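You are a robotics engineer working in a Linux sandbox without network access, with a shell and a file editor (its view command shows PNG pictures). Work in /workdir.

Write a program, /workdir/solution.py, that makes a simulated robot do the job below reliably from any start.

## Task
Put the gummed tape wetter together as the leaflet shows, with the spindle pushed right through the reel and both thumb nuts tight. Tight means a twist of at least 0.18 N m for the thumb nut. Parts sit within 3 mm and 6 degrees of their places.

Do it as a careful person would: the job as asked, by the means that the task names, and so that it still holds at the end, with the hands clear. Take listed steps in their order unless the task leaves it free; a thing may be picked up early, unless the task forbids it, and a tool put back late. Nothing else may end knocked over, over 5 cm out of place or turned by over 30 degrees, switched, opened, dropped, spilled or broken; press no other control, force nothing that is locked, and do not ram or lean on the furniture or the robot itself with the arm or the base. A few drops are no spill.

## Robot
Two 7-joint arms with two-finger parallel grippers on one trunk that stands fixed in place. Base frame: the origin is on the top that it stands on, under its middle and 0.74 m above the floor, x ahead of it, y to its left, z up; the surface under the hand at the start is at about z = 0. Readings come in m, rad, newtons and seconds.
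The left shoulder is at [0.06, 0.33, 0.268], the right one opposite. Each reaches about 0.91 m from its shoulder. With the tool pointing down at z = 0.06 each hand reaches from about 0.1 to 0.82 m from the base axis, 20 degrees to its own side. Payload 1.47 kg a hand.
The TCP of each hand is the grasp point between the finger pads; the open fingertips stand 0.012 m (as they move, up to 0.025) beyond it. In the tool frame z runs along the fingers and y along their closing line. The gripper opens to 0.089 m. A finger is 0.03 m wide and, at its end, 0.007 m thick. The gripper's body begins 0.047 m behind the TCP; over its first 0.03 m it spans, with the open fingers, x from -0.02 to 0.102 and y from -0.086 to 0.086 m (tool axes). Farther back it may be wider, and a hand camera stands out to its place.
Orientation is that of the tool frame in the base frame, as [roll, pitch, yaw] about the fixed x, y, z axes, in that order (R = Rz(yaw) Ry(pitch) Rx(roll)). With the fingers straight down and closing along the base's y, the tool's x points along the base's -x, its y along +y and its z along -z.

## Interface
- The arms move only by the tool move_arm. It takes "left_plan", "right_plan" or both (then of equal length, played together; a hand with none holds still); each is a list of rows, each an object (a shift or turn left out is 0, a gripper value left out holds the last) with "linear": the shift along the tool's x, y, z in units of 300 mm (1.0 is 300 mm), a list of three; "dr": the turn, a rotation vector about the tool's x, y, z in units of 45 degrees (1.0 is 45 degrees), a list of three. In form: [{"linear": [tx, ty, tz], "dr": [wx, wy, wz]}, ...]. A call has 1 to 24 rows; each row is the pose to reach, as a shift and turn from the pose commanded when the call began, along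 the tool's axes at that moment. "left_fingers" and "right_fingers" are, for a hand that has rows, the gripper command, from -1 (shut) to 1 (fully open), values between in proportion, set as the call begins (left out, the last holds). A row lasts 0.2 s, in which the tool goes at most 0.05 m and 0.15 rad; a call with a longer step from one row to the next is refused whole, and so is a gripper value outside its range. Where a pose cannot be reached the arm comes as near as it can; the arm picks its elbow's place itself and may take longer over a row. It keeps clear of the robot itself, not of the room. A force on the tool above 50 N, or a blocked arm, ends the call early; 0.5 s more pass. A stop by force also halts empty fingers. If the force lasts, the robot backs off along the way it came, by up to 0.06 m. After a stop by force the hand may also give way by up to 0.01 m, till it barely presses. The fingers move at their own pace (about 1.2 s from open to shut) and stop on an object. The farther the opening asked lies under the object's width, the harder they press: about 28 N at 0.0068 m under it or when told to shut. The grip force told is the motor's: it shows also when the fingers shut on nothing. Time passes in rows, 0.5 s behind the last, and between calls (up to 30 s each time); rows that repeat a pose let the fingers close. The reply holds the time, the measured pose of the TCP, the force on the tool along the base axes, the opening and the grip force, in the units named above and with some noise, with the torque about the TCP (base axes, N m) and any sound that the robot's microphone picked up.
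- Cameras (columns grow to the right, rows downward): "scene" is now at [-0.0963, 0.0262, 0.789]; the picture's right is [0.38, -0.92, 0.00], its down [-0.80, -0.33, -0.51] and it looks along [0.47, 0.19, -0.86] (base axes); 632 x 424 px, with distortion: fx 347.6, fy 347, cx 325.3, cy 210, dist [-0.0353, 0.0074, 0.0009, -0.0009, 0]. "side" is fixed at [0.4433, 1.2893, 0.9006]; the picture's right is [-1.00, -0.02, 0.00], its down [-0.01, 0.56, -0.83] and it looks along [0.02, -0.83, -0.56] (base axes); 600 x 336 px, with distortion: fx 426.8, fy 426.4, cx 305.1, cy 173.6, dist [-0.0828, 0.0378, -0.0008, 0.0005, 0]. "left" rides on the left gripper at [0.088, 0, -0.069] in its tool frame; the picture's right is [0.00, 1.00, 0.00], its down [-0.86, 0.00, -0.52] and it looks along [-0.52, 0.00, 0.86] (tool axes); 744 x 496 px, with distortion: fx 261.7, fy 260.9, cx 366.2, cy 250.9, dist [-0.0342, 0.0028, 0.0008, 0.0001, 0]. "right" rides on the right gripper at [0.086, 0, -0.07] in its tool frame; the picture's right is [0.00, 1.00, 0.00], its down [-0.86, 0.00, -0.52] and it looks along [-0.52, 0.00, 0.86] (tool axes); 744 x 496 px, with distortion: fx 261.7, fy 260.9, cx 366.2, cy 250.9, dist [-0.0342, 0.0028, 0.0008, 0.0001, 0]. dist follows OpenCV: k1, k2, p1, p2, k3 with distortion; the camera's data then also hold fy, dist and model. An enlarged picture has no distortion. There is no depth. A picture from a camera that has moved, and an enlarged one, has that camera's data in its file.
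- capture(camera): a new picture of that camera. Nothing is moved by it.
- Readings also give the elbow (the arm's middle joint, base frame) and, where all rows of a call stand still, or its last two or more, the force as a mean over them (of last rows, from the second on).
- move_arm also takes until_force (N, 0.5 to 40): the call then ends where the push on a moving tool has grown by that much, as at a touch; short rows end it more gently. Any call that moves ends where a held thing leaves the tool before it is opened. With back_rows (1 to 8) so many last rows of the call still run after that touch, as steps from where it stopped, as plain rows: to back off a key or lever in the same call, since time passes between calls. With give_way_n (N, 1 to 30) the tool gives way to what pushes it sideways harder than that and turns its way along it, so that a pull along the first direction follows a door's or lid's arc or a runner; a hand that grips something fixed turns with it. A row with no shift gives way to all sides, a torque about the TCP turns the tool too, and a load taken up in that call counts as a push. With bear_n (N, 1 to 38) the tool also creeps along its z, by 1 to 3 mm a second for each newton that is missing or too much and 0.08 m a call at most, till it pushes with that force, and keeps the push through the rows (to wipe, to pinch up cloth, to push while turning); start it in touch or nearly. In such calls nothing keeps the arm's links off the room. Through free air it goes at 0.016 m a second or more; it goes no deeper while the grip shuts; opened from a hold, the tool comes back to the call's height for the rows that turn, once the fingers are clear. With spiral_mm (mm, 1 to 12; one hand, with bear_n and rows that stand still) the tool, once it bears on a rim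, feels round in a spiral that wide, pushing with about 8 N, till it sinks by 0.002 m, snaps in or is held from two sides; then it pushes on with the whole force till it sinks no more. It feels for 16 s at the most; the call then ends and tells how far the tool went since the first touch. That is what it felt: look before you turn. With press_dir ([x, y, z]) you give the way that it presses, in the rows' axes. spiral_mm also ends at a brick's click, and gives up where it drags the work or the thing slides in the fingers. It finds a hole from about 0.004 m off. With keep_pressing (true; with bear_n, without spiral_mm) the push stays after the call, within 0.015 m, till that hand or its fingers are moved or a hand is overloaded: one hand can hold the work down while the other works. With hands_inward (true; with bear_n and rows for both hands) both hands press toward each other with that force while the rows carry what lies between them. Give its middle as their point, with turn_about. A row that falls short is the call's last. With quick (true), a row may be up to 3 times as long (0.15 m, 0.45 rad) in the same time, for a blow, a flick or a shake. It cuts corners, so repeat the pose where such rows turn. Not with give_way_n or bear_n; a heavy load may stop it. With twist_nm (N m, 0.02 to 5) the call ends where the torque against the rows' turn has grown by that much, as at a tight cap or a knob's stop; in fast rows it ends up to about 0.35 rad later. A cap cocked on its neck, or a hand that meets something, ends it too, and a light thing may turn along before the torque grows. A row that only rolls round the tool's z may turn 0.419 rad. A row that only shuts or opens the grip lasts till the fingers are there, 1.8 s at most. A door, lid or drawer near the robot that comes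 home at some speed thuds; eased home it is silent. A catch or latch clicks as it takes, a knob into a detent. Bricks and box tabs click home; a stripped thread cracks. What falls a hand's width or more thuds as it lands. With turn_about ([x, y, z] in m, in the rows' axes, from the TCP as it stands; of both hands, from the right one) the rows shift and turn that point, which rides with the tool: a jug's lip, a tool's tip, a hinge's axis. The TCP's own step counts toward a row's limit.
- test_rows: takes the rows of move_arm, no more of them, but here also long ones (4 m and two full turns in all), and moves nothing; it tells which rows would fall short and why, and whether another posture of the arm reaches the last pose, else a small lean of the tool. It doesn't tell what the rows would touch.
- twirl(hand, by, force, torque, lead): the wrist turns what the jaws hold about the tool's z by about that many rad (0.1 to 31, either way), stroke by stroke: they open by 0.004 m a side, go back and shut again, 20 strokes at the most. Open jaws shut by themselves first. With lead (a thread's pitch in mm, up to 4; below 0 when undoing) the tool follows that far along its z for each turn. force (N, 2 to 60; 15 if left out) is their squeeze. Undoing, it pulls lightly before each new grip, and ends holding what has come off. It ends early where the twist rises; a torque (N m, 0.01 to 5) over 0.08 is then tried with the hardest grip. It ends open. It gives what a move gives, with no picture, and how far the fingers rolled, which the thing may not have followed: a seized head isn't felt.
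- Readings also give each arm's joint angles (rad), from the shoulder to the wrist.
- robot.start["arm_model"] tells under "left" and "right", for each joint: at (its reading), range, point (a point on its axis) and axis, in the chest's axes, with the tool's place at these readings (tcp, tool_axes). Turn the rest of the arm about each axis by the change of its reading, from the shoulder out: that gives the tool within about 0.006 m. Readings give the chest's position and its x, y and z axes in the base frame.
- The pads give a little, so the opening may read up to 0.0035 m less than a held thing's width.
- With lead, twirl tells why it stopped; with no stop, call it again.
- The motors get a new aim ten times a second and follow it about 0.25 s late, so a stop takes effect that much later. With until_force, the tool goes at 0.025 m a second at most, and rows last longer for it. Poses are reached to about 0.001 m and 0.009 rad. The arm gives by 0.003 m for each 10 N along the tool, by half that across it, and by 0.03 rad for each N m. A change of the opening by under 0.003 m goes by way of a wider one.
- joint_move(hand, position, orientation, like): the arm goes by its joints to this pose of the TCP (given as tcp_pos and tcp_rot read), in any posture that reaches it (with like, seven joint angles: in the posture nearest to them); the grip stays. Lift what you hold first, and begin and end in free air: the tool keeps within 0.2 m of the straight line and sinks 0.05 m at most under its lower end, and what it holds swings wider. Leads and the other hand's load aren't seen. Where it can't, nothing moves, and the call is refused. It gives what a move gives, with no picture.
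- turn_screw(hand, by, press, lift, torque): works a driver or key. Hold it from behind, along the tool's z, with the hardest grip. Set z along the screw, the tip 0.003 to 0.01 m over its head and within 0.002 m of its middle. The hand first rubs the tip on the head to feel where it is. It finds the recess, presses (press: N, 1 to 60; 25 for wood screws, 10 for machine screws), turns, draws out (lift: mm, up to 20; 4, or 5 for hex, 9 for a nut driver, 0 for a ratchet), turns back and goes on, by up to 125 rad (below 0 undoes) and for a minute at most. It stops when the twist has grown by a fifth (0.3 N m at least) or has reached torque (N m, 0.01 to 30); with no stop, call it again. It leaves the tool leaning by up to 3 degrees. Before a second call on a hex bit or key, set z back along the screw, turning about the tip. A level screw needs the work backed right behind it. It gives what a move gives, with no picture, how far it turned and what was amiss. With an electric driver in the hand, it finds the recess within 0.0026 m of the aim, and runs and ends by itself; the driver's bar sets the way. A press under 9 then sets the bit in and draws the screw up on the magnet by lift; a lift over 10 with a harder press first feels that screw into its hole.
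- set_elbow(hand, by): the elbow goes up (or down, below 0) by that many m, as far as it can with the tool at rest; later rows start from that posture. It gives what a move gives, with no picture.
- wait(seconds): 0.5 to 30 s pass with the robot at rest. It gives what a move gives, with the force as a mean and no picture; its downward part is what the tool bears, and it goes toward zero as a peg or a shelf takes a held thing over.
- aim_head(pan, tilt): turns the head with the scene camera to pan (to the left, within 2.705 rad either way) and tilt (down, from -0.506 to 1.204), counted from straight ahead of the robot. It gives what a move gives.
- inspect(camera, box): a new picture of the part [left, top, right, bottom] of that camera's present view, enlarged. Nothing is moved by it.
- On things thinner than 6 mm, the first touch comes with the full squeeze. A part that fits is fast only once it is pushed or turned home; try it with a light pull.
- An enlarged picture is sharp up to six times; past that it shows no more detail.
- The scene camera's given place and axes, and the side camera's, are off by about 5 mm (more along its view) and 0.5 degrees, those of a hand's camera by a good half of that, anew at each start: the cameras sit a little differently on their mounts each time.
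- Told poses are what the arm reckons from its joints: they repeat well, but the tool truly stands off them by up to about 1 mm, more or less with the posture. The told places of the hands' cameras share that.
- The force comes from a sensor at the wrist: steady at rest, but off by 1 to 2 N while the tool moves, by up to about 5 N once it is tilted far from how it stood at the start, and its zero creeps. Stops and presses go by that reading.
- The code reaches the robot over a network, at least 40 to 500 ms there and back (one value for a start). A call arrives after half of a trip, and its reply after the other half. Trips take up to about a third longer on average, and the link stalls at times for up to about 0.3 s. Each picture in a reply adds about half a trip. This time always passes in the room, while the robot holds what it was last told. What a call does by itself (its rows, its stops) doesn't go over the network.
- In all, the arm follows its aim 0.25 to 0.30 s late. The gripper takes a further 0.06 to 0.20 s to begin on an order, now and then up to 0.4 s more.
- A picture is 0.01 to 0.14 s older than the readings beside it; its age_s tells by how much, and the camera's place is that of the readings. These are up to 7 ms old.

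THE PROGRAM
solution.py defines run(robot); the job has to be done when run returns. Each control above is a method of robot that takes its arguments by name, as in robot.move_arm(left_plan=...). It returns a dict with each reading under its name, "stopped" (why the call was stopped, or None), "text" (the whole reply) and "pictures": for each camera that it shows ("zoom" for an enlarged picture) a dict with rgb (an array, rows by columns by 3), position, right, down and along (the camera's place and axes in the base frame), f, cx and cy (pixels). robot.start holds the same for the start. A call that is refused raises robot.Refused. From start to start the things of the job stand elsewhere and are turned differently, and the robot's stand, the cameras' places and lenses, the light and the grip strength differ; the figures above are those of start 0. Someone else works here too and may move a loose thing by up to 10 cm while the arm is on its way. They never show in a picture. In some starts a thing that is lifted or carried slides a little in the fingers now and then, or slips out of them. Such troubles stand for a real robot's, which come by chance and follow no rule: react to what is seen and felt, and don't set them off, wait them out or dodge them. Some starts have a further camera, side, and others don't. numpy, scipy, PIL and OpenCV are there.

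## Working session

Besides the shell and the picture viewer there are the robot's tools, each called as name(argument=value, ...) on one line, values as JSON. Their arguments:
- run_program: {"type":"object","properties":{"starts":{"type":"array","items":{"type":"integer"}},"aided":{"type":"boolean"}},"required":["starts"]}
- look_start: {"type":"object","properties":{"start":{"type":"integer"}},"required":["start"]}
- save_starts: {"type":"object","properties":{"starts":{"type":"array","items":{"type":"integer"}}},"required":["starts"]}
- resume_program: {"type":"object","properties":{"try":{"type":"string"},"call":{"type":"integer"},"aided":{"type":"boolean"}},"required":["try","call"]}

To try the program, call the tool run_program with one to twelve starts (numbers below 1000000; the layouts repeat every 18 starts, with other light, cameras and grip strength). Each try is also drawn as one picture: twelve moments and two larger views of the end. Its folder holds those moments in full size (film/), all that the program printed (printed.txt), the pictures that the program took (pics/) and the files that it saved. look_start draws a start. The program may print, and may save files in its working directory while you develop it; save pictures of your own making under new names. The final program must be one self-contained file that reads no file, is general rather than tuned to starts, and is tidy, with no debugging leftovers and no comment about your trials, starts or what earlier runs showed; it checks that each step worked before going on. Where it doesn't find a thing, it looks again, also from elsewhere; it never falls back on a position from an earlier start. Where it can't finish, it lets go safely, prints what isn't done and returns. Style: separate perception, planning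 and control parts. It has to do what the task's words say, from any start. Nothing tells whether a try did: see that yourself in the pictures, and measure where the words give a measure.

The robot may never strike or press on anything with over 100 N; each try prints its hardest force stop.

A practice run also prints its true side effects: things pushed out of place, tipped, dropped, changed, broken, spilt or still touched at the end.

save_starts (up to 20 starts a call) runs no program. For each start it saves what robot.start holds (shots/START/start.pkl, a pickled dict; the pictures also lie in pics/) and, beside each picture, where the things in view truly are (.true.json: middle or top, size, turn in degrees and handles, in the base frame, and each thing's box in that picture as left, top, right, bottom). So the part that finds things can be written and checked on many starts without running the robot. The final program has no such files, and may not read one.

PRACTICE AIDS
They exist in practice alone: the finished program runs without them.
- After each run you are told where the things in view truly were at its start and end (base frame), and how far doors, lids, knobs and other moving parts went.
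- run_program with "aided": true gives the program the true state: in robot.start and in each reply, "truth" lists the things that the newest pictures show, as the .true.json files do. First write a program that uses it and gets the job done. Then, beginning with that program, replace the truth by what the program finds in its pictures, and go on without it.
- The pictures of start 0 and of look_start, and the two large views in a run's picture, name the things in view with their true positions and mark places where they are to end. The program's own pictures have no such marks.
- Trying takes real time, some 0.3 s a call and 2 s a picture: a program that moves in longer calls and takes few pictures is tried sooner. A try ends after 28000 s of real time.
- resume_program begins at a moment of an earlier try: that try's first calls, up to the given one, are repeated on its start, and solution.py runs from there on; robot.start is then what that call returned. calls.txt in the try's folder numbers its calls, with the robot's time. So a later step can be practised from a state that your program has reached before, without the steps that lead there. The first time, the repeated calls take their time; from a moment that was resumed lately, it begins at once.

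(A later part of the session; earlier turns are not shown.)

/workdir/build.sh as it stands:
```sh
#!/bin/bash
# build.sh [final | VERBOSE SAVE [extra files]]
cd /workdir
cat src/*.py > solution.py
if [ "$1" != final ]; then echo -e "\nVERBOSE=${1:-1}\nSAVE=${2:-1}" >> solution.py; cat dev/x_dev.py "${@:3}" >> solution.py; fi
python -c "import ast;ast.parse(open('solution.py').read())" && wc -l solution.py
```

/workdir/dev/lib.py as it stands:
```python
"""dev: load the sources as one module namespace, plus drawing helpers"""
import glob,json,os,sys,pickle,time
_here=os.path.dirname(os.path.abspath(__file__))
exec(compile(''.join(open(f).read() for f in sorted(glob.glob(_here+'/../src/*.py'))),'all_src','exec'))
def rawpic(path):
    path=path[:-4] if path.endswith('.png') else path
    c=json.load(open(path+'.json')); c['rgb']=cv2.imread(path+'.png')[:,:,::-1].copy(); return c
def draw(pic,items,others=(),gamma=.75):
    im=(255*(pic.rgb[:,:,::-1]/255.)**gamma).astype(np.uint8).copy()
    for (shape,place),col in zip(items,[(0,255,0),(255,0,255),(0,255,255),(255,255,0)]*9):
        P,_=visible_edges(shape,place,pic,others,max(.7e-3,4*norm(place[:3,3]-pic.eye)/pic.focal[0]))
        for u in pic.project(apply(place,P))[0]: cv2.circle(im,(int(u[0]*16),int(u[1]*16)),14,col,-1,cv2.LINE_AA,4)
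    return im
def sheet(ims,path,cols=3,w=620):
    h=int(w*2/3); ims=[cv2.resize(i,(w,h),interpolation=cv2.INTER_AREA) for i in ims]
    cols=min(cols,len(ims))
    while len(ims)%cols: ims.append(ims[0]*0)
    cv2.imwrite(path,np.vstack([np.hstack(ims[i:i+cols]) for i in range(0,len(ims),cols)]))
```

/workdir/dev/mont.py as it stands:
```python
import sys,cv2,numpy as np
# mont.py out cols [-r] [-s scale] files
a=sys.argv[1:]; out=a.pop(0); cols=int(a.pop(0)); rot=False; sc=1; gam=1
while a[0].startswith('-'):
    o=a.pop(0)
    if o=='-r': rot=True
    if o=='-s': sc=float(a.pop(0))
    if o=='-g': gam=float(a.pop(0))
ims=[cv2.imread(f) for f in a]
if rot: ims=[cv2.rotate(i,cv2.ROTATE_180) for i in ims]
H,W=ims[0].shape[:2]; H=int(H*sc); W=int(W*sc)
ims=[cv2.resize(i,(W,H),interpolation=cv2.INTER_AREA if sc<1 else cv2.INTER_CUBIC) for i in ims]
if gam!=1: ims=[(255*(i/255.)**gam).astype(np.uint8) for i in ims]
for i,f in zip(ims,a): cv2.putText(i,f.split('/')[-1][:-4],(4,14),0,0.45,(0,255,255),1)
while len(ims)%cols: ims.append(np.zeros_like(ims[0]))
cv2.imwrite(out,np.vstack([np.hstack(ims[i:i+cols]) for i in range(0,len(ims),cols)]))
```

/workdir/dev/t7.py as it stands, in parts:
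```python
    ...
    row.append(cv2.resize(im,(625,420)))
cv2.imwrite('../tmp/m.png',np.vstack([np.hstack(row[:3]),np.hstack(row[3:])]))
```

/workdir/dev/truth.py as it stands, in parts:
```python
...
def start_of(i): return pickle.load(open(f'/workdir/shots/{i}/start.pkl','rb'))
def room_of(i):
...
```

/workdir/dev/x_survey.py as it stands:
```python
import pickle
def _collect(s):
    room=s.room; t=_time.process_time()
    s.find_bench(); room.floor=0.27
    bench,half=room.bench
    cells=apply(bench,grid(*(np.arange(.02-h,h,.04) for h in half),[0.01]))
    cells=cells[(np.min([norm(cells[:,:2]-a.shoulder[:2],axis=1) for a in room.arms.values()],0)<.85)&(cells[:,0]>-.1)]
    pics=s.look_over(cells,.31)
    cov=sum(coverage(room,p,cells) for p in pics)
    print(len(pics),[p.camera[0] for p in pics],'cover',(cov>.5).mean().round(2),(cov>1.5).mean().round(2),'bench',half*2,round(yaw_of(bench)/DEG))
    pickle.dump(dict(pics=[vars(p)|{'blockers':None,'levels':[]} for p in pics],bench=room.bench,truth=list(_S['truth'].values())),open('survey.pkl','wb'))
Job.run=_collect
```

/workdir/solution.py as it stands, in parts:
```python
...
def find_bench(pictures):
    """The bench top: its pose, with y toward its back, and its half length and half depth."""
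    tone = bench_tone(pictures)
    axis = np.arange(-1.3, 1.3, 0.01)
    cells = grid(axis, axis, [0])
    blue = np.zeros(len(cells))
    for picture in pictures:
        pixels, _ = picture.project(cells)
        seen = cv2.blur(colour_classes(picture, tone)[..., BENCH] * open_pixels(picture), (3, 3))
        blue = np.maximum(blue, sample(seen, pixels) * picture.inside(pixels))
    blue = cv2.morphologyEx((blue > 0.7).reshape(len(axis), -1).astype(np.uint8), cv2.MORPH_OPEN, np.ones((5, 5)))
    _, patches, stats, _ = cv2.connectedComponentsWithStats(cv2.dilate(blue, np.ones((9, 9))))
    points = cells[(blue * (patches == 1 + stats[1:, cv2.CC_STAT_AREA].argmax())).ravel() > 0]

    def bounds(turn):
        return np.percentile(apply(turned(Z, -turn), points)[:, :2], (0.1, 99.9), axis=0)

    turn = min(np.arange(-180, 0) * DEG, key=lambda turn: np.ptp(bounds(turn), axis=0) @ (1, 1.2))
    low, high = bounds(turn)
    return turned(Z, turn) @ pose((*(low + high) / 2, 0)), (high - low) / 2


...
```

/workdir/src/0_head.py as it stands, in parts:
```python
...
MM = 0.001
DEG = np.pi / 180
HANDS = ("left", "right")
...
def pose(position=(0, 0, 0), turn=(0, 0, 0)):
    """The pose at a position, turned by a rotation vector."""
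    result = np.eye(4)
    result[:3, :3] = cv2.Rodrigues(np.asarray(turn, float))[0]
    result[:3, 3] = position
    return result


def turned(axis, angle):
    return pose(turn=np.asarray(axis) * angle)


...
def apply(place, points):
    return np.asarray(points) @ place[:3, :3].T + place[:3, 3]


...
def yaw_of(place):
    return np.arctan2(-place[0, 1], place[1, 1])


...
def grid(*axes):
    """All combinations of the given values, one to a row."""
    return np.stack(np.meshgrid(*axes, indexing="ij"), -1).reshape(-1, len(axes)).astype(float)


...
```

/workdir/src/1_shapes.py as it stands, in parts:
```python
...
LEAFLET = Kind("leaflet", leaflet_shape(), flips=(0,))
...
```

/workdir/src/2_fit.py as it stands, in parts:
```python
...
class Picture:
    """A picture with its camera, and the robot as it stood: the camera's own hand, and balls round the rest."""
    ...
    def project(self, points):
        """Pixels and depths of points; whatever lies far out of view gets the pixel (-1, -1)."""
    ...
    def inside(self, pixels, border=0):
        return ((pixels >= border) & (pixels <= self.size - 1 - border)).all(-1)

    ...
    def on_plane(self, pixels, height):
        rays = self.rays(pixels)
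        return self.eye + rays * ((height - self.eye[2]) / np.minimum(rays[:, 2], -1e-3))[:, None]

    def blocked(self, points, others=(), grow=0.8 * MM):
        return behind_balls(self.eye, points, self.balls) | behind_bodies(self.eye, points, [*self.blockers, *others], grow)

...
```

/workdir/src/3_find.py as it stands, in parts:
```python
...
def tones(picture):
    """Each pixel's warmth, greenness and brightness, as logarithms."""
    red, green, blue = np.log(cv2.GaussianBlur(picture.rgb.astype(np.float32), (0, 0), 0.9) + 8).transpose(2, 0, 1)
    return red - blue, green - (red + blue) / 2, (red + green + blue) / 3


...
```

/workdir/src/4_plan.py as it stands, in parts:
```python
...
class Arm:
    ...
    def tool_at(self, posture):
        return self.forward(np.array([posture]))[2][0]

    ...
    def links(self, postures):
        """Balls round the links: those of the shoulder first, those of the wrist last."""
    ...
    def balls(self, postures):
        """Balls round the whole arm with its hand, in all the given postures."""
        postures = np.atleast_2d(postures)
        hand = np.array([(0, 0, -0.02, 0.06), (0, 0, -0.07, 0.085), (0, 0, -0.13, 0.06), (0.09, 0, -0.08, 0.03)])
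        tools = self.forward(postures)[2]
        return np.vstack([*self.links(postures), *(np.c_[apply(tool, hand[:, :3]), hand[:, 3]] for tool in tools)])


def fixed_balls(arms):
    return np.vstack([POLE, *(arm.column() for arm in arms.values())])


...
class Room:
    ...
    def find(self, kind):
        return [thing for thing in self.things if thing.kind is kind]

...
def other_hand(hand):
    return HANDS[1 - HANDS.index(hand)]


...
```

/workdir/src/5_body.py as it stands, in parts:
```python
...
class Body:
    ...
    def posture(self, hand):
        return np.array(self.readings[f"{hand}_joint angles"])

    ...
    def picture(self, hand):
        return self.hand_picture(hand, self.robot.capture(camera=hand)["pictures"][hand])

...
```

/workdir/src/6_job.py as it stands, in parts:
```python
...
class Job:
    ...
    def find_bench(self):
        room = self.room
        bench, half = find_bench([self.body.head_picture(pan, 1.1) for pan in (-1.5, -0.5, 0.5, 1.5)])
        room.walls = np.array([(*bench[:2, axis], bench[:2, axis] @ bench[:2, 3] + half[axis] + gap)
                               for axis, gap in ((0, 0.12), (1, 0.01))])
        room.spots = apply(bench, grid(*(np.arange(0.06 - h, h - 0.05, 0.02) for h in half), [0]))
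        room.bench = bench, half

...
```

run_program(starts=[18,21], aided=true)

```text
start 18: the program ran to its end; ended at 84 s after 40 calls; force stops 0; side effects: none; picture: runs/012_start18/film.png
truly, at the start (base frame, m): tape wetter frame middle [0.51, 0.117, 0.048], turned -131.0 degrees; gummed tape reel middle [0.72, 0.432, 0.068], turned -161.0 degrees; reel spindle middle [0.684, 0.348, 0.016], turned 25.0 degrees; water trough middle [0.48, 0.301, 0.011], turned -4.0 degrees; wetting roller middle [0.375, -0.138, 0.02], turned 148.0 degrees; guide roller middle [0.174, -0.048, 0.031], turned -144.0 degrees; pressure roller middle [0.235, 0.05, 0.012], turned 72.0 degrees; guide roller middle [0.081, -0.115, 0.031], turned -144.0 degrees; tear bar middle [0.325, 0.235, 0.005], turned 72.0 degrees; thumb nut middle [0.249, 0.314, 0.008], turned -43.0 degrees; thumb nut middle [0.18, 0.188, 0.008], turned -148.0 degrees; leaflet middle [0.627, -0.017, 0.133], turned -135.0 degrees; reel holder middle [0.695, 0.424, 0.02], turned -161.0 degrees
truly, at the end (base frame, m): tape wetter frame middle [0.51, 0.117, 0.048], turned -131.0 degrees; gummed tape reel middle [0.72, 0.432, 0.068], turned -161.0 degrees; reel spindle middle [0.684, 0.348, 0.016], turned 25.0 degrees; water trough middle [0.48, 0.301, 0.011], turned -4.0 degrees; wetting roller middle [0.375, -0.138, 0.02], turned 148.0 degrees; guide roller middle [0.174, -0.048, 0.031], turned -144.0 degrees; pressure roller middle [0.235, 0.05, 0.012], turned 72.0 degrees; guide roller middle [0.081, -0.115, 0.031], turned -144.0 degrees; tear bar middle [0.325, 0.235, 0.005], turned 72.0 degrees; thumb nut middle [0.249, 0.314, 0.008], turned -43.0 degrees; thumb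 nut middle [0.18, 0.188, 0.008], turned -148.0 degrees; roller rack middle [0.157, -0.061, 0.018], turned -144.0 degrees; taped trimmings bundle middle [0.29, -0.431, 0.016], turned -135.0 degrees; leaflet middle [0.627, -0.017, 0.133], turned -135.0 degrees
  [11] t=16.5 joint_move right n=0 p=[0.2854, -0.4122, 0.2999] w=0.0888 F=[-0.2, -0.5, 0.1] 
  [12] t=20.3 joint_move left n=0 p=[0.1843, -0.1338, 0.3095] w=0.0888 F=[0.1, 0.0, 0.2] 
  [14] t=26.7 joint_move left n=0 p=[0.4947, 0.5333, 0.3096] w=0.0888 F=[0.1, -0.2, 0.0] 
  [16] t=32.4 joint_move right n=0 p=[0.184, 0.1339, 0.3103] w=0.0888 F=[0.0, -0.4, -0.3] 
  [18] t=38.1 joint_move right n=0 p=[0.3796, -0.2138, 0.4201] w=0.0888 F=[0.3, 0.1, 0.0] 
  [19] t=40.8 joint_move left n=0 p=[0.5397, 0.3299, 0.3098] w=0.0888 F=[-0.2, 0.1, 0.1] 
  [21] t=43.3 joint_move right n=0 p=[0.3864, -0.1777, 0.3099] w=0.0888 F=[0.0, -0.4, 0.1] 
  [23] t=50.5 joint_move left n=0 p=[0.3693, 0.6972, 0.3098] w=0.0888 F=[-0.1, 0.0, 0.0] 
  [25] t=54.5 joint_move left n=0 p=[0.0177, 0.0935, 0.31] w=0.0888 F=[0.0, -0.1, 0.1] 
  [27] t=57.8 joint_move right n=0 p=[0.2775, -0.4314, 0.3096] w=0.0888 F=[0.0, -0.1, -0.1] 
  [29] t=62.6 joint_move left n=0 p=[0.4957, 0.1269, 0.3102] w=0.0888 F=[-0.1, 0.1, -0.1] 
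  [31] t=65.3 joint_move left n=0 p=[0.3997, 0.1709, 0.3107] w=0.0888 F=[-0.1, -0.1, 0.1] 
  [32] joint_move REFUSED it found no way there; nothing moved
  [33] t=68.9 joint_move right n=0 p=[0.3794, -0.2145, 0.3] w=0.0888 F=[0.0, -0.4, -0.4] 
  [34] t=73.0 joint_move left n=0 p=[0.3865, 0.4825, 0.3095] w=0.0888 F=[-0.1, -0.2, 0.0] 
  [36] t=75.8 joint_move right n=0 p=[0.3794, -0.2135, 0.2996] w=0.0888 F=[0.3, 0.0, -0.3] 
  [37] t=77.8 joint_move left n=0 p=[0.3044, 0.4441, 0.4601] w=0.0888 F=[0.0, -0.3, -0.1] 
  [38] t=81.2 joint_move left n=0 p=[0.013, 0.0639, 0.4597] w=0.0888 F=[0.0, -0.1, 0.0] 
  [39] t=83.2 joint_move left n=0 p=[-0.0234, -0.1427, 0.31] w=0.0888 F=[0.1, -0.1, 0.2] 
13 ['l', 'r', 'l', 'l', 'r', 'l', 'r', 'l', 'l', 'r', 'l', 'l', 'l'] cover 0.95 0.87 bench [1.421 0.856] -135
calls 40 cpu 3

start 21: the program ran to its end; ended at 25 s after 20 calls; force stops 0; side effects: none; picture: runs/012_start21/film.png
truly, at the start (base frame, m): tape wetter frame middle [0.317, -0.174, 0.048], turned -48.0 degrees; gummed tape reel middle [0.147, 0.115, 0.068], turned -33.0 degrees; reel spindle middle [0.061, -0.085, 0.013], turned -74.0 degrees; water trough middle [0.38, -0.057, 0.011], turned 32.0 degrees; wetting roller middle [0.685, -0.602, 0.02], turned -142.0 degrees; guide roller middle [0.559, -0.421, 0.031], turned -70.0 degrees; pressure roller middle [0.746, -0.425, 0.012], turned 98.0 degrees; guide roller middle [0.599, -0.529, 0.031], turned -70.0 degrees; tear bar middle [0.197, -0.211, 0.005], turned 30.0 degrees; thumb nut middle [0.334, -0.372, 0.008], turned 78.0 degrees; thumb nut middle [0.326, -0.448, 0.008], turned 30.0 degrees; leaflet middle [0.556, 0.023, 0.133], turned -47.0 degrees; roller rack middle [0.567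, -0.441, 0.018], turned -70.0 degrees; reel holder middle [0.169, 0.101, 0.02], turned -33.0 degrees
truly, at the end (base frame, m): tape wetter frame middle [0.317, -0.174, 0.048], turned -48.0 degrees; gummed tape reel middle [0.147, 0.115, 0.068], turned -33.0 degrees; reel spindle middle [0.061, -0.085, 0.013], turned -74.0 degrees; water trough middle [0.38, -0.057, 0.011], turned 32.0 degrees; wetting roller middle [0.685, -0.602, 0.02], turned -142.0 degrees; guide roller middle [0.559, -0.421, 0.031], turned -70.0 degrees; pressure roller middle [0.746, -0.425, 0.012], turned 98.0 degrees; guide roller middle [0.599, -0.529, 0.031], turned -70.0 degrees; tear bar middle [0.197, -0.211, 0.005], turned 30.0 degrees; thumb nut middle [0.334, -0.372, 0.008], turned 78.0 degrees; thumb nut middle [0.326, -0.448, 0.008], turned 30.0 degrees; leaflet middle [0.556, 0.023, 0.133], turned -47.0 degrees; reel holder middle [0.169, 0.101, 0.02], turned -33.0 degrees; roller rack middle [0.567, -0.441, 0.018], turned -70.0 degrees
  [11] t=12.1 joint_move right n=0 p=[0.2143, -0.5137, 0.3101] w=0.0888 F=[-0.2, 0.2, 0.1] 
  [13] t=15.4 joint_move right n=0 p=[0.2776, -0.228, 0.3101] w=0.0888 F=[0.2, 0.3, 0.3] 
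  [15] t=19.3 joint_move right n=0 p=[0.0185, -0.5663, 0.3099] w=0.0888 F=[0.1, 0.1, 0.0] 
  [17] t=22.6 joint_move right n=0 p=[0.3688, -0.6975, 0.3098] w=0.0888 F=[0.0, 0.3, 0.1] 
  [19] t=24.9 joint_move right n=0 p=[0.3002, -0.3296, 0.3098] w=0.0888 F=[0.0, 0.1, 0.1] 
7 ['l', 'r', 'r', 'r', 'r', 'r', 'r'] cover 0.88 0.85 bench [1.216 0.448] -46
calls 20 cpu 3
```

```bash
cd /workdir; ls runs/012_start21/pics | tr '\n' ' '; python dev/mont.py tmp/m.png 4 -s 0.75 runs/012_start21/pics/00[2468]_scene.png runs/012_start21/pics/009_left.png runs/012_start21/pics/01*_right.png
```

```text
000_left.json 000_left.png 000_right.json 000_right.png 000_scene.json 000_scene.png 000_side.json 000_side.png 002_scene.json 002_scene.png 004_scene.json 004_scene.png 006_scene.json 006_scene.png 008_scene.json 008_scene.png 009_left.json 009_left.png 010_right.json 010_right.png 012_right.json 012_right.png 015_right.json 015_right.png 017_right.json 017_right.png 020_right.json 020_right.png 022_right.json 022_right.png 
```

View /workdir/tmp/m.png

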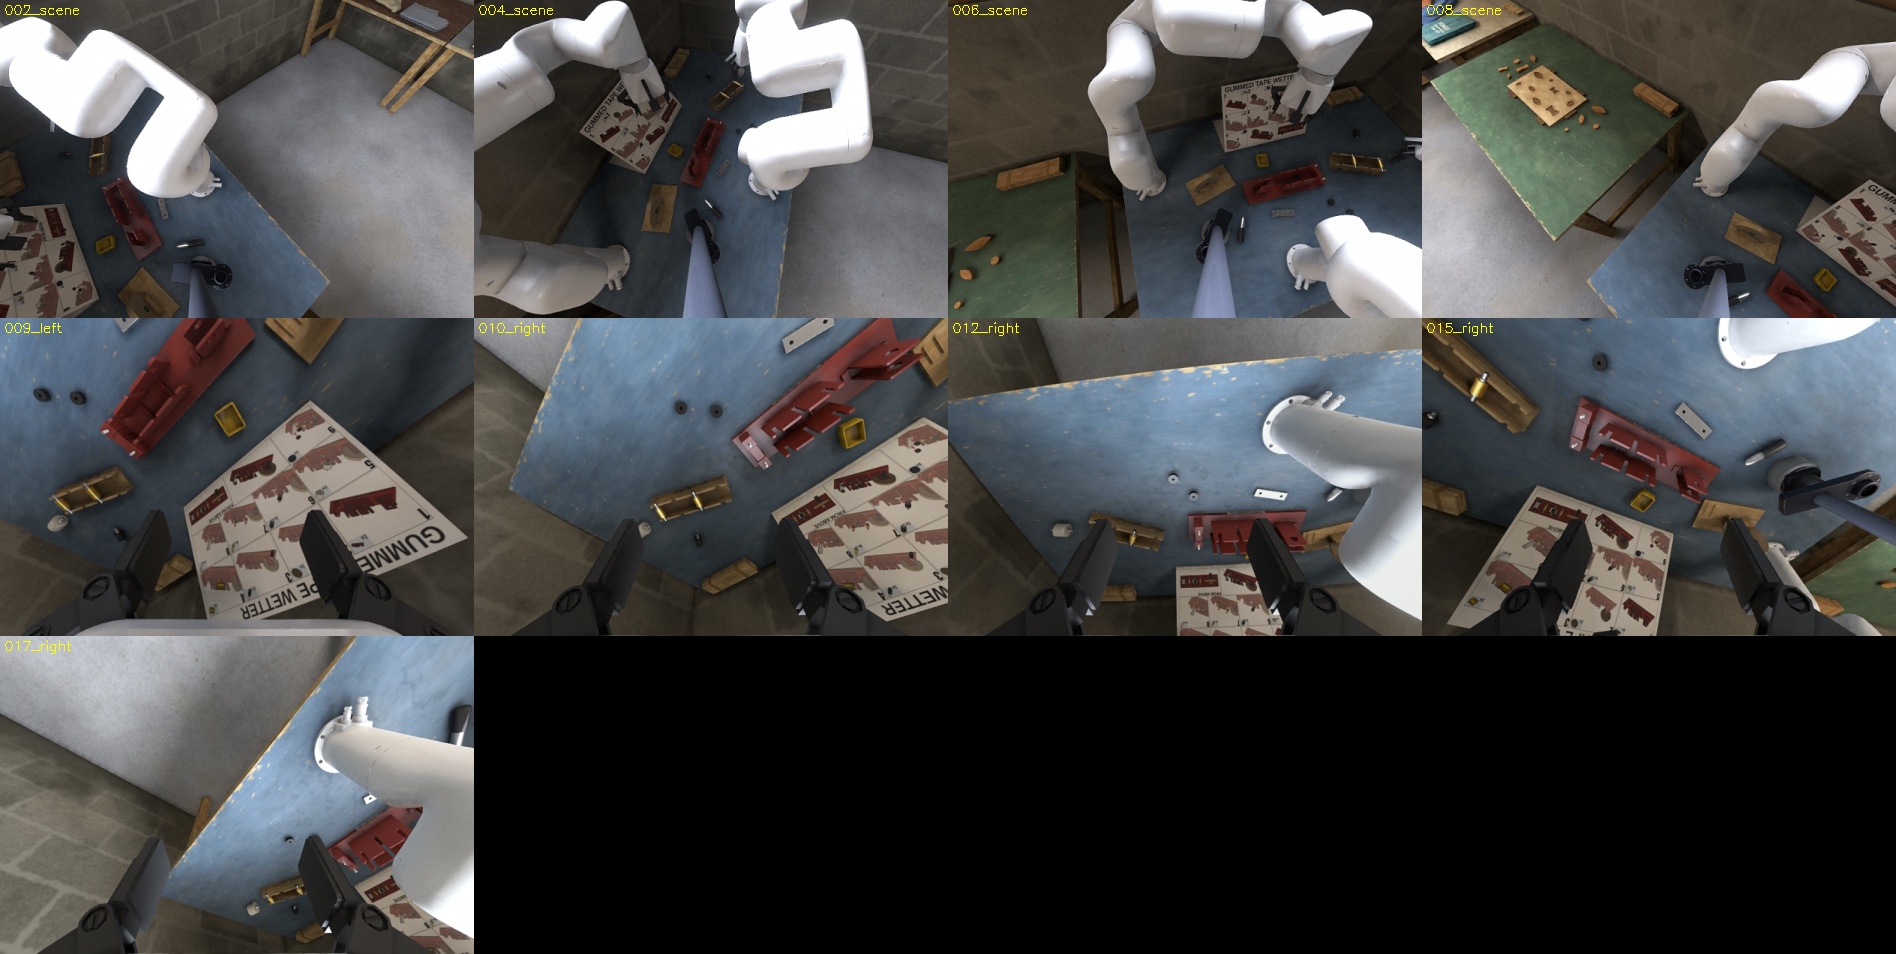

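```bash
cd /workdir/dev; cat > t11.py <<'E'
from truth import *
ims=[]
for run,fs in (('012_start21',('002_scene','006_scene','010_right','012_right','015_right')),('012_start18',('002_scene','006_scene','009_left','010_right')),('011_start5',('004_scene',))):
  for f in fs:
    d=rawpic(f'/workdir/runs/{run}/pics/{f}'); p=Picture(d,'x',np.zeros((0,4))); w,g,l=tones(p)
    w0=np.percentile(w[(l>3.6)&(l<5.45)],2)
    im=cv2.applyColorMap(np.clip((w-w0)/1.0*255,0,255).astype(np.uint8),cv2.COLORMAP_TURBO)
    for k in range(11): cv2.rectangle(im,(k*30,0),(k*30+30,14),cv2.applyColorMap(np.uint8([[k*25.5]]),cv2.COLORMAP_TURBO)[0,0].tolist(),-1)
    cv2.putText(im,f'{f} {w0:.2f}',(340,16),0,.6,(255,255,255),2); ims.append(im)
sheet(ims,'../tmp/m.png',4,480)
E
python t11.py
```

```text
(no output)
```

View /workdir/tmp/m.png

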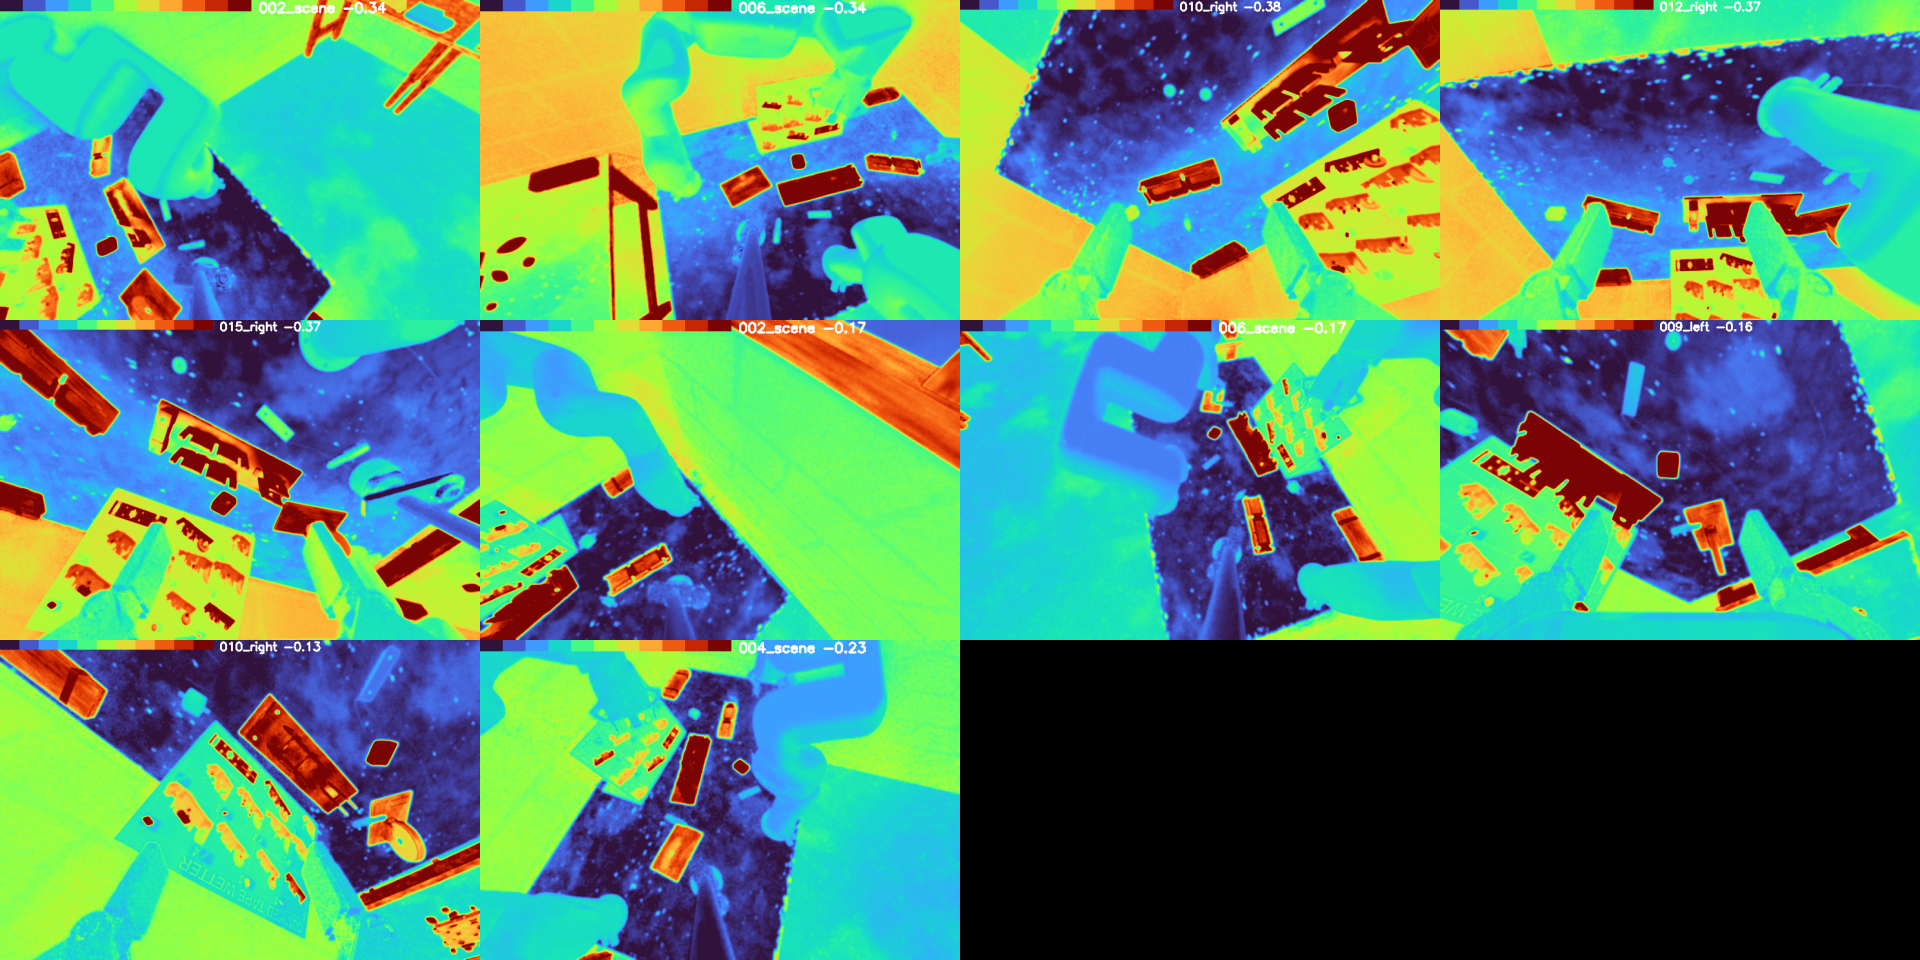

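```bash
cd /workdir; cat > src/3_find.py <<'E'


# =============================================================================================
# Perception: finding the bench and the things on it by their colours
# =============================================================================================
# Colours are judged against the blue bench top nearby, which takes out the cast and the exposure
# of the camera and the colour of the light.

BENCH, GREY, DARK, LIGHT, RED, WOOD, YELLOW, PAPER = range(8)


def ramp(values, zero, one):
    return np.clip((values - zero) / (one - zero), 0, 1)


def blur(image, sigma):
    return cv2.GaussianBlur(image, (0, 0), sigma)


def sample(image, pixels):
    spots = np.resize(pixels.astype(np.float32), (len(pixels) // 1000 + 1, 1000, 2))
    return cv2.remap(image, spots, None, cv2.INTER_LINEAR).reshape(-1, *image.shape[2:])[:len(pixels)]


class Colours:
    """How much each pixel of a picture belongs to each class of colour, and where the view is open."""

    def __init__(self, picture):
        self.picture = picture
        width, height = picture.size // 3
        pixels = (grid(range(height), range(width))[:, ::-1] + 0.5) * picture.size / (width, height) - 0.5
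        self.sights = picture.on_plane(pixels, 0)
        self.open = ~picture.blocked(self.sights, grow=3 * MM).reshape(height, width)
        warmth, greenness, brightness = self.against_bench().transpose(2, 0, 1)
        plain = ramp(warmth, 0.58, 0.44)
        grey = plain * ramp(warmth, 0.07, 0.15) * ramp(abs(greenness), 0.13, 0.08)
        dark = np.maximum(grey * ramp(brightness, 0.05, -0.25), plain * ramp(brightness, -0.35, -0.7))
        light = np.maximum(grey * ramp(brightness, -0.1, 0.3), plain * ramp(brightness, 0.25, 0.5))
        self.classes = {
            BENCH: ramp(warmth, 0.15, 0.08) * ramp(abs(greenness), 0.1, 0.05) * (1 - dark) * (1 - light),
            GREY: np.max([grey, dark, light], 0), DARK: dark, LIGHT: light,
            RED: ramp(greenness, -0.08, -0.18) * ramp(warmth, 0.35, 0.55),
            WOOD: ramp(warmth, 0.38, 0.52) * ramp(greenness, -0.1, -0.04) * ramp(greenness, 0.17, 0.11),
            YELLOW: ramp(greenness, 0.1, 0.17) * ramp(warmth, 0.45, 0.7),
            PAPER: ramp(warmth, 0.15, 0.25) * ramp(warmth, 0.75, 0.6) * ramp(brightness, -0.1, 0.3)}

    def against_bench(self):
        """Warmth, greenness and brightness as logarithms, less those of the bench, the coolest thing in view."""
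        red, green, blue = np.log(blur(self.picture.rgb.astype(np.float32), 0.9) + 8).transpose(2, 0, 1)
        tones = np.dstack([red - blue, green - (red + blue) / 2, (red + green + blue) / 3])
        coarse = cv2.resize(tones, self.open.shape[::-1], interpolation=cv2.INTER_AREA)
        usable = self.open & (coarse[..., 2] > 3.3) & (coarse[..., 2] < 5.45)
        bench = coarse[..., 0] < np.percentile(coarse[..., 0][usable] if usable.any() else 0, 3) + 0.07
        for sigma in (9, 9, 9, 9, 4):
            bench = cv2.morphologyEx((bench & usable).astype(np.float32), cv2.MORPH_OPEN, np.ones((3, 3))) + 1e-9
            sums = np.dstack([coarse * bench[..., None], bench])
            sums = blur(sums, sigma) + 0.02 * blur(sums, 16) + 1e-3 * sums.mean((0, 1))
            nearby = sums[..., :3] / sums[..., 3:]
            bench = (abs(coarse - nearby) < (0.075, 0.05, 0.6)).all(2)
        return tones - cv2.resize(nearby, tuple(self.picture.size))

    def at(self, points, colour, open_view):
        """The colour's share at some points, and how much the picture has to say there."""
        pixels, _ = self.picture.project(points)
        weight = sample(open_view.astype(np.float32), (pixels - 1) / 3) * self.picture.inside(pixels, 2)
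        return sample(self.classes[colour], pixels), weight


def find_bench(views):
    """The bench top: its pose, with y toward its back, and its half length and half depth."""
    axis = np.arange(-1.3, 1.3, 0.01)
    cells = grid(axis, axis, [0])
    shares, weights = np.array([view.at(cells, BENCH, view.open) for view in views]).swapaxes(0, 1)
    blue = (shares * weights).max(0) > 0.7
    blue = cv2.morphologyEx(blue.reshape(len(axis), -1).astype(np.uint8), cv2.MORPH_OPEN, np.ones((5, 5)))
    _, patches, stats, _ = cv2.connectedComponentsWithStats(cv2.dilate(blue, np.ones((9, 9))))
    points = cells[(blue * (patches == 1 + stats[1:, cv2.CC_STAT_AREA].argmax())).ravel() > 0]

    def bounds(turn):
        return np.percentile(apply(turned(Z, -turn), points)[:, :2], (0.1, 99.9), axis=0)

    turn = min(np.arange(-180, 0) * DEG, key=lambda turn: np.ptp(bounds(turn), axis=0) @ (1, 1.2))
    low, high = bounds(turn)
    return turned(Z, turn) @ pose((*(low + high) / 2, 0)), (high - low) / 2
E
sed -i 's/find_bench(\[self.body.head_picture(pan, 1.1) for pan in (-1.5, -0.5, 0.5, 1.5)\])/find_bench([Colours(p) for p in [*(self.body.head_picture(pan, 1.1) for pan in (-1.5, -0.5, 0.5, 1.5)), *map(self.body.picture, HANDS)]])/' src/6_job.py
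cd dev; cat > t6.py <<'E'
from truth import *
ims=[]
for run in sorted(glob.glob('/workdir/runs/01[12]_*')) if len(sys.argv)<2 else sys.argv[1:]:
    i=int(run.split('start')[-1])%18
    room=room_of(i); s=start_of(i); arms=room.arms
    q={h:np.array(s[h+'_joint angles']) for h in HANDS}
    pics=[Picture(rawpic(f),'scene',np.vstack([fixed_balls(arms)]+[arms[h].balls(q[h]) for h in HANDS])) for f in sorted(glob.glob(run+'/pics/*scene.png'))[1:5]]
    pics+=[Picture(rawpic(run+f'/pics/000_{h}'),h,np.vstack([fixed_balls(arms),arms[other_hand(h)].balls(q[other_hand(h)]),arms[h].links(q[h][None])[0,:-3]]),arms[h].tool_at(q[h]),.0888) for h in HANDS]
    t=time.time(); views=[Colours(p) for p in pics]; B,half=find_bench(views); L=room.find(LEAFLET)[0].place
    print(run[-8:],B[:2,3],round(yaw_of(B)/DEG),half*2,'leaflet',round(yaw_of(L)/DEG),apply(inv(B),L[:3,3])[:2]-half,'right base',apply(inv(B),[.06,-.33,0])[:2]-half,round(time.time()-t,1))
    ax=np.arange(-.9,1.3,.007); g=grid(ax[::-1],ax[::-1]-.2,[0])
    sh,w=np.array([v.at(g,BENCH,v.open) for v in views]).swapaxes(0,1)
    im=(255*np.dstack([(sh*w).max(0),(sh*w).sum(0)/(w.sum(0)+.01),w.max(0)*.4]).reshape(len(ax),-1,3)).astype(np.uint8).copy()
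    c=apply(B,np.c_[np.array([(1,1),(1,-1),(-1,-1),(-1,1)])*half,np.zeros(4)])
    cv2.polylines(im,[np.c_[(1.1-c[:,1])/.007,(1.3-c[:,0])/.007].astype(np.int32)],True,(0,255,0)); ims.append(im)
while len(ims)%6: ims.append(ims[0]*0)
cv2.imwrite('../tmp/m.png',np.vstack([np.hstack(ims[i:i+6]) for i in range(0,len(ims),6)]))
E
python t6.py
```

```text
1_start0 [0.413 0.198] -135 [1.4   0.841] leaflet -135 [-0.7   -0.117] right base [-0.078 -0.297] 0.7
_start13 [0.403 0.188] -135 [1.386 0.827] leaflet -135 [-0.696 -0.098] right base [-0.085 -0.29 ] 0.6
_start15 [0.381 0.221] -135 [1.417 0.849] leaflet -135 [-0.703 -0.119] right base [-0.092 -0.262] 0.6
1_start3 [ 0.342 -0.193] -46 [1.404 0.838] leaflet -47 [-0.708 -0.115] right base [-0.799 -0.717] 0.7
1_start5 [ 0.414 -0.209] -47 [1.394 0.858] leaflet -49 [-0.728 -0.138] right base [-0.85 -0.77] 0.6
1_start6 [ 0.344 -0.2  ] -46 [1.393 0.834] leaflet -38 [-0.659 -0.208] right base [-0.801 -0.711] 0.6
1_start7 [0.378 0.227] -135 [1.407 0.846] leaflet -136 [-0.729 -0.12 ] right base [-0.085 -0.255] 0.6
1_start8 [ 0.419 -0.191] -45 [1.4   0.847] leaflet -56 [-0.614 -0.17 ] right base [-0.856 -0.776] 0.6
_start18 [0.421 0.196] -135 [1.425 0.856] leaflet -135 [-0.707 -0.132] right base [-0.085 -0.311] 0.6
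_start21 [ 0.342 -0.211] -47 [1.404 0.855] leaflet -47 [-0.727 -0.112] right base [-0.808 -0.715] 0.7
```

View /workdir/tmp/m.png

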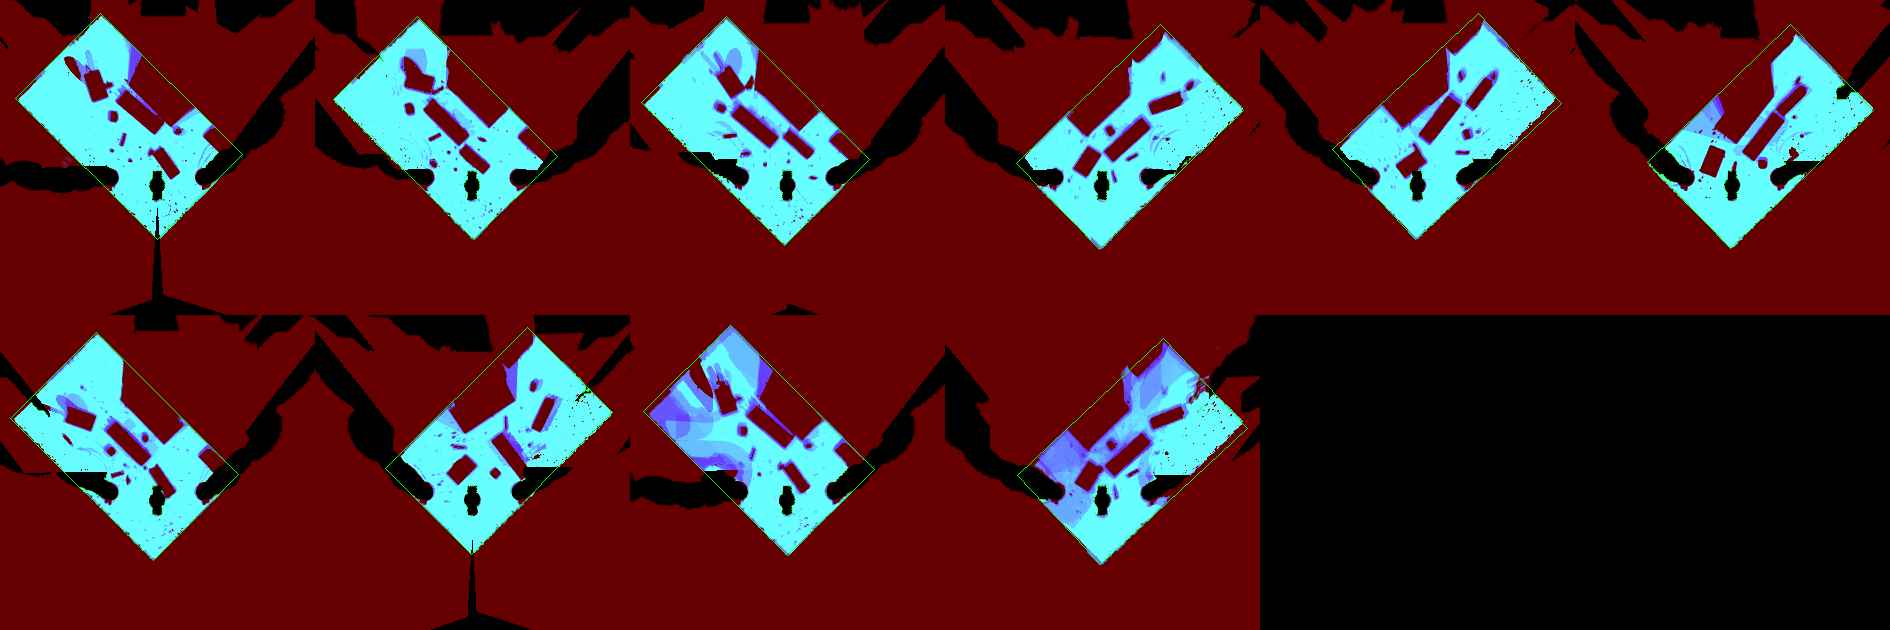

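```bash
cd /workdir; sed -i 's/for sigma in (9, 9, 9, 9, 4):/for sigma in (9, 9, 9, 9, 9, 9, 4):/' src/3_find.py; ./build.sh 0 0 dev/x_survey.py
```

```text
1454 solution.py
```

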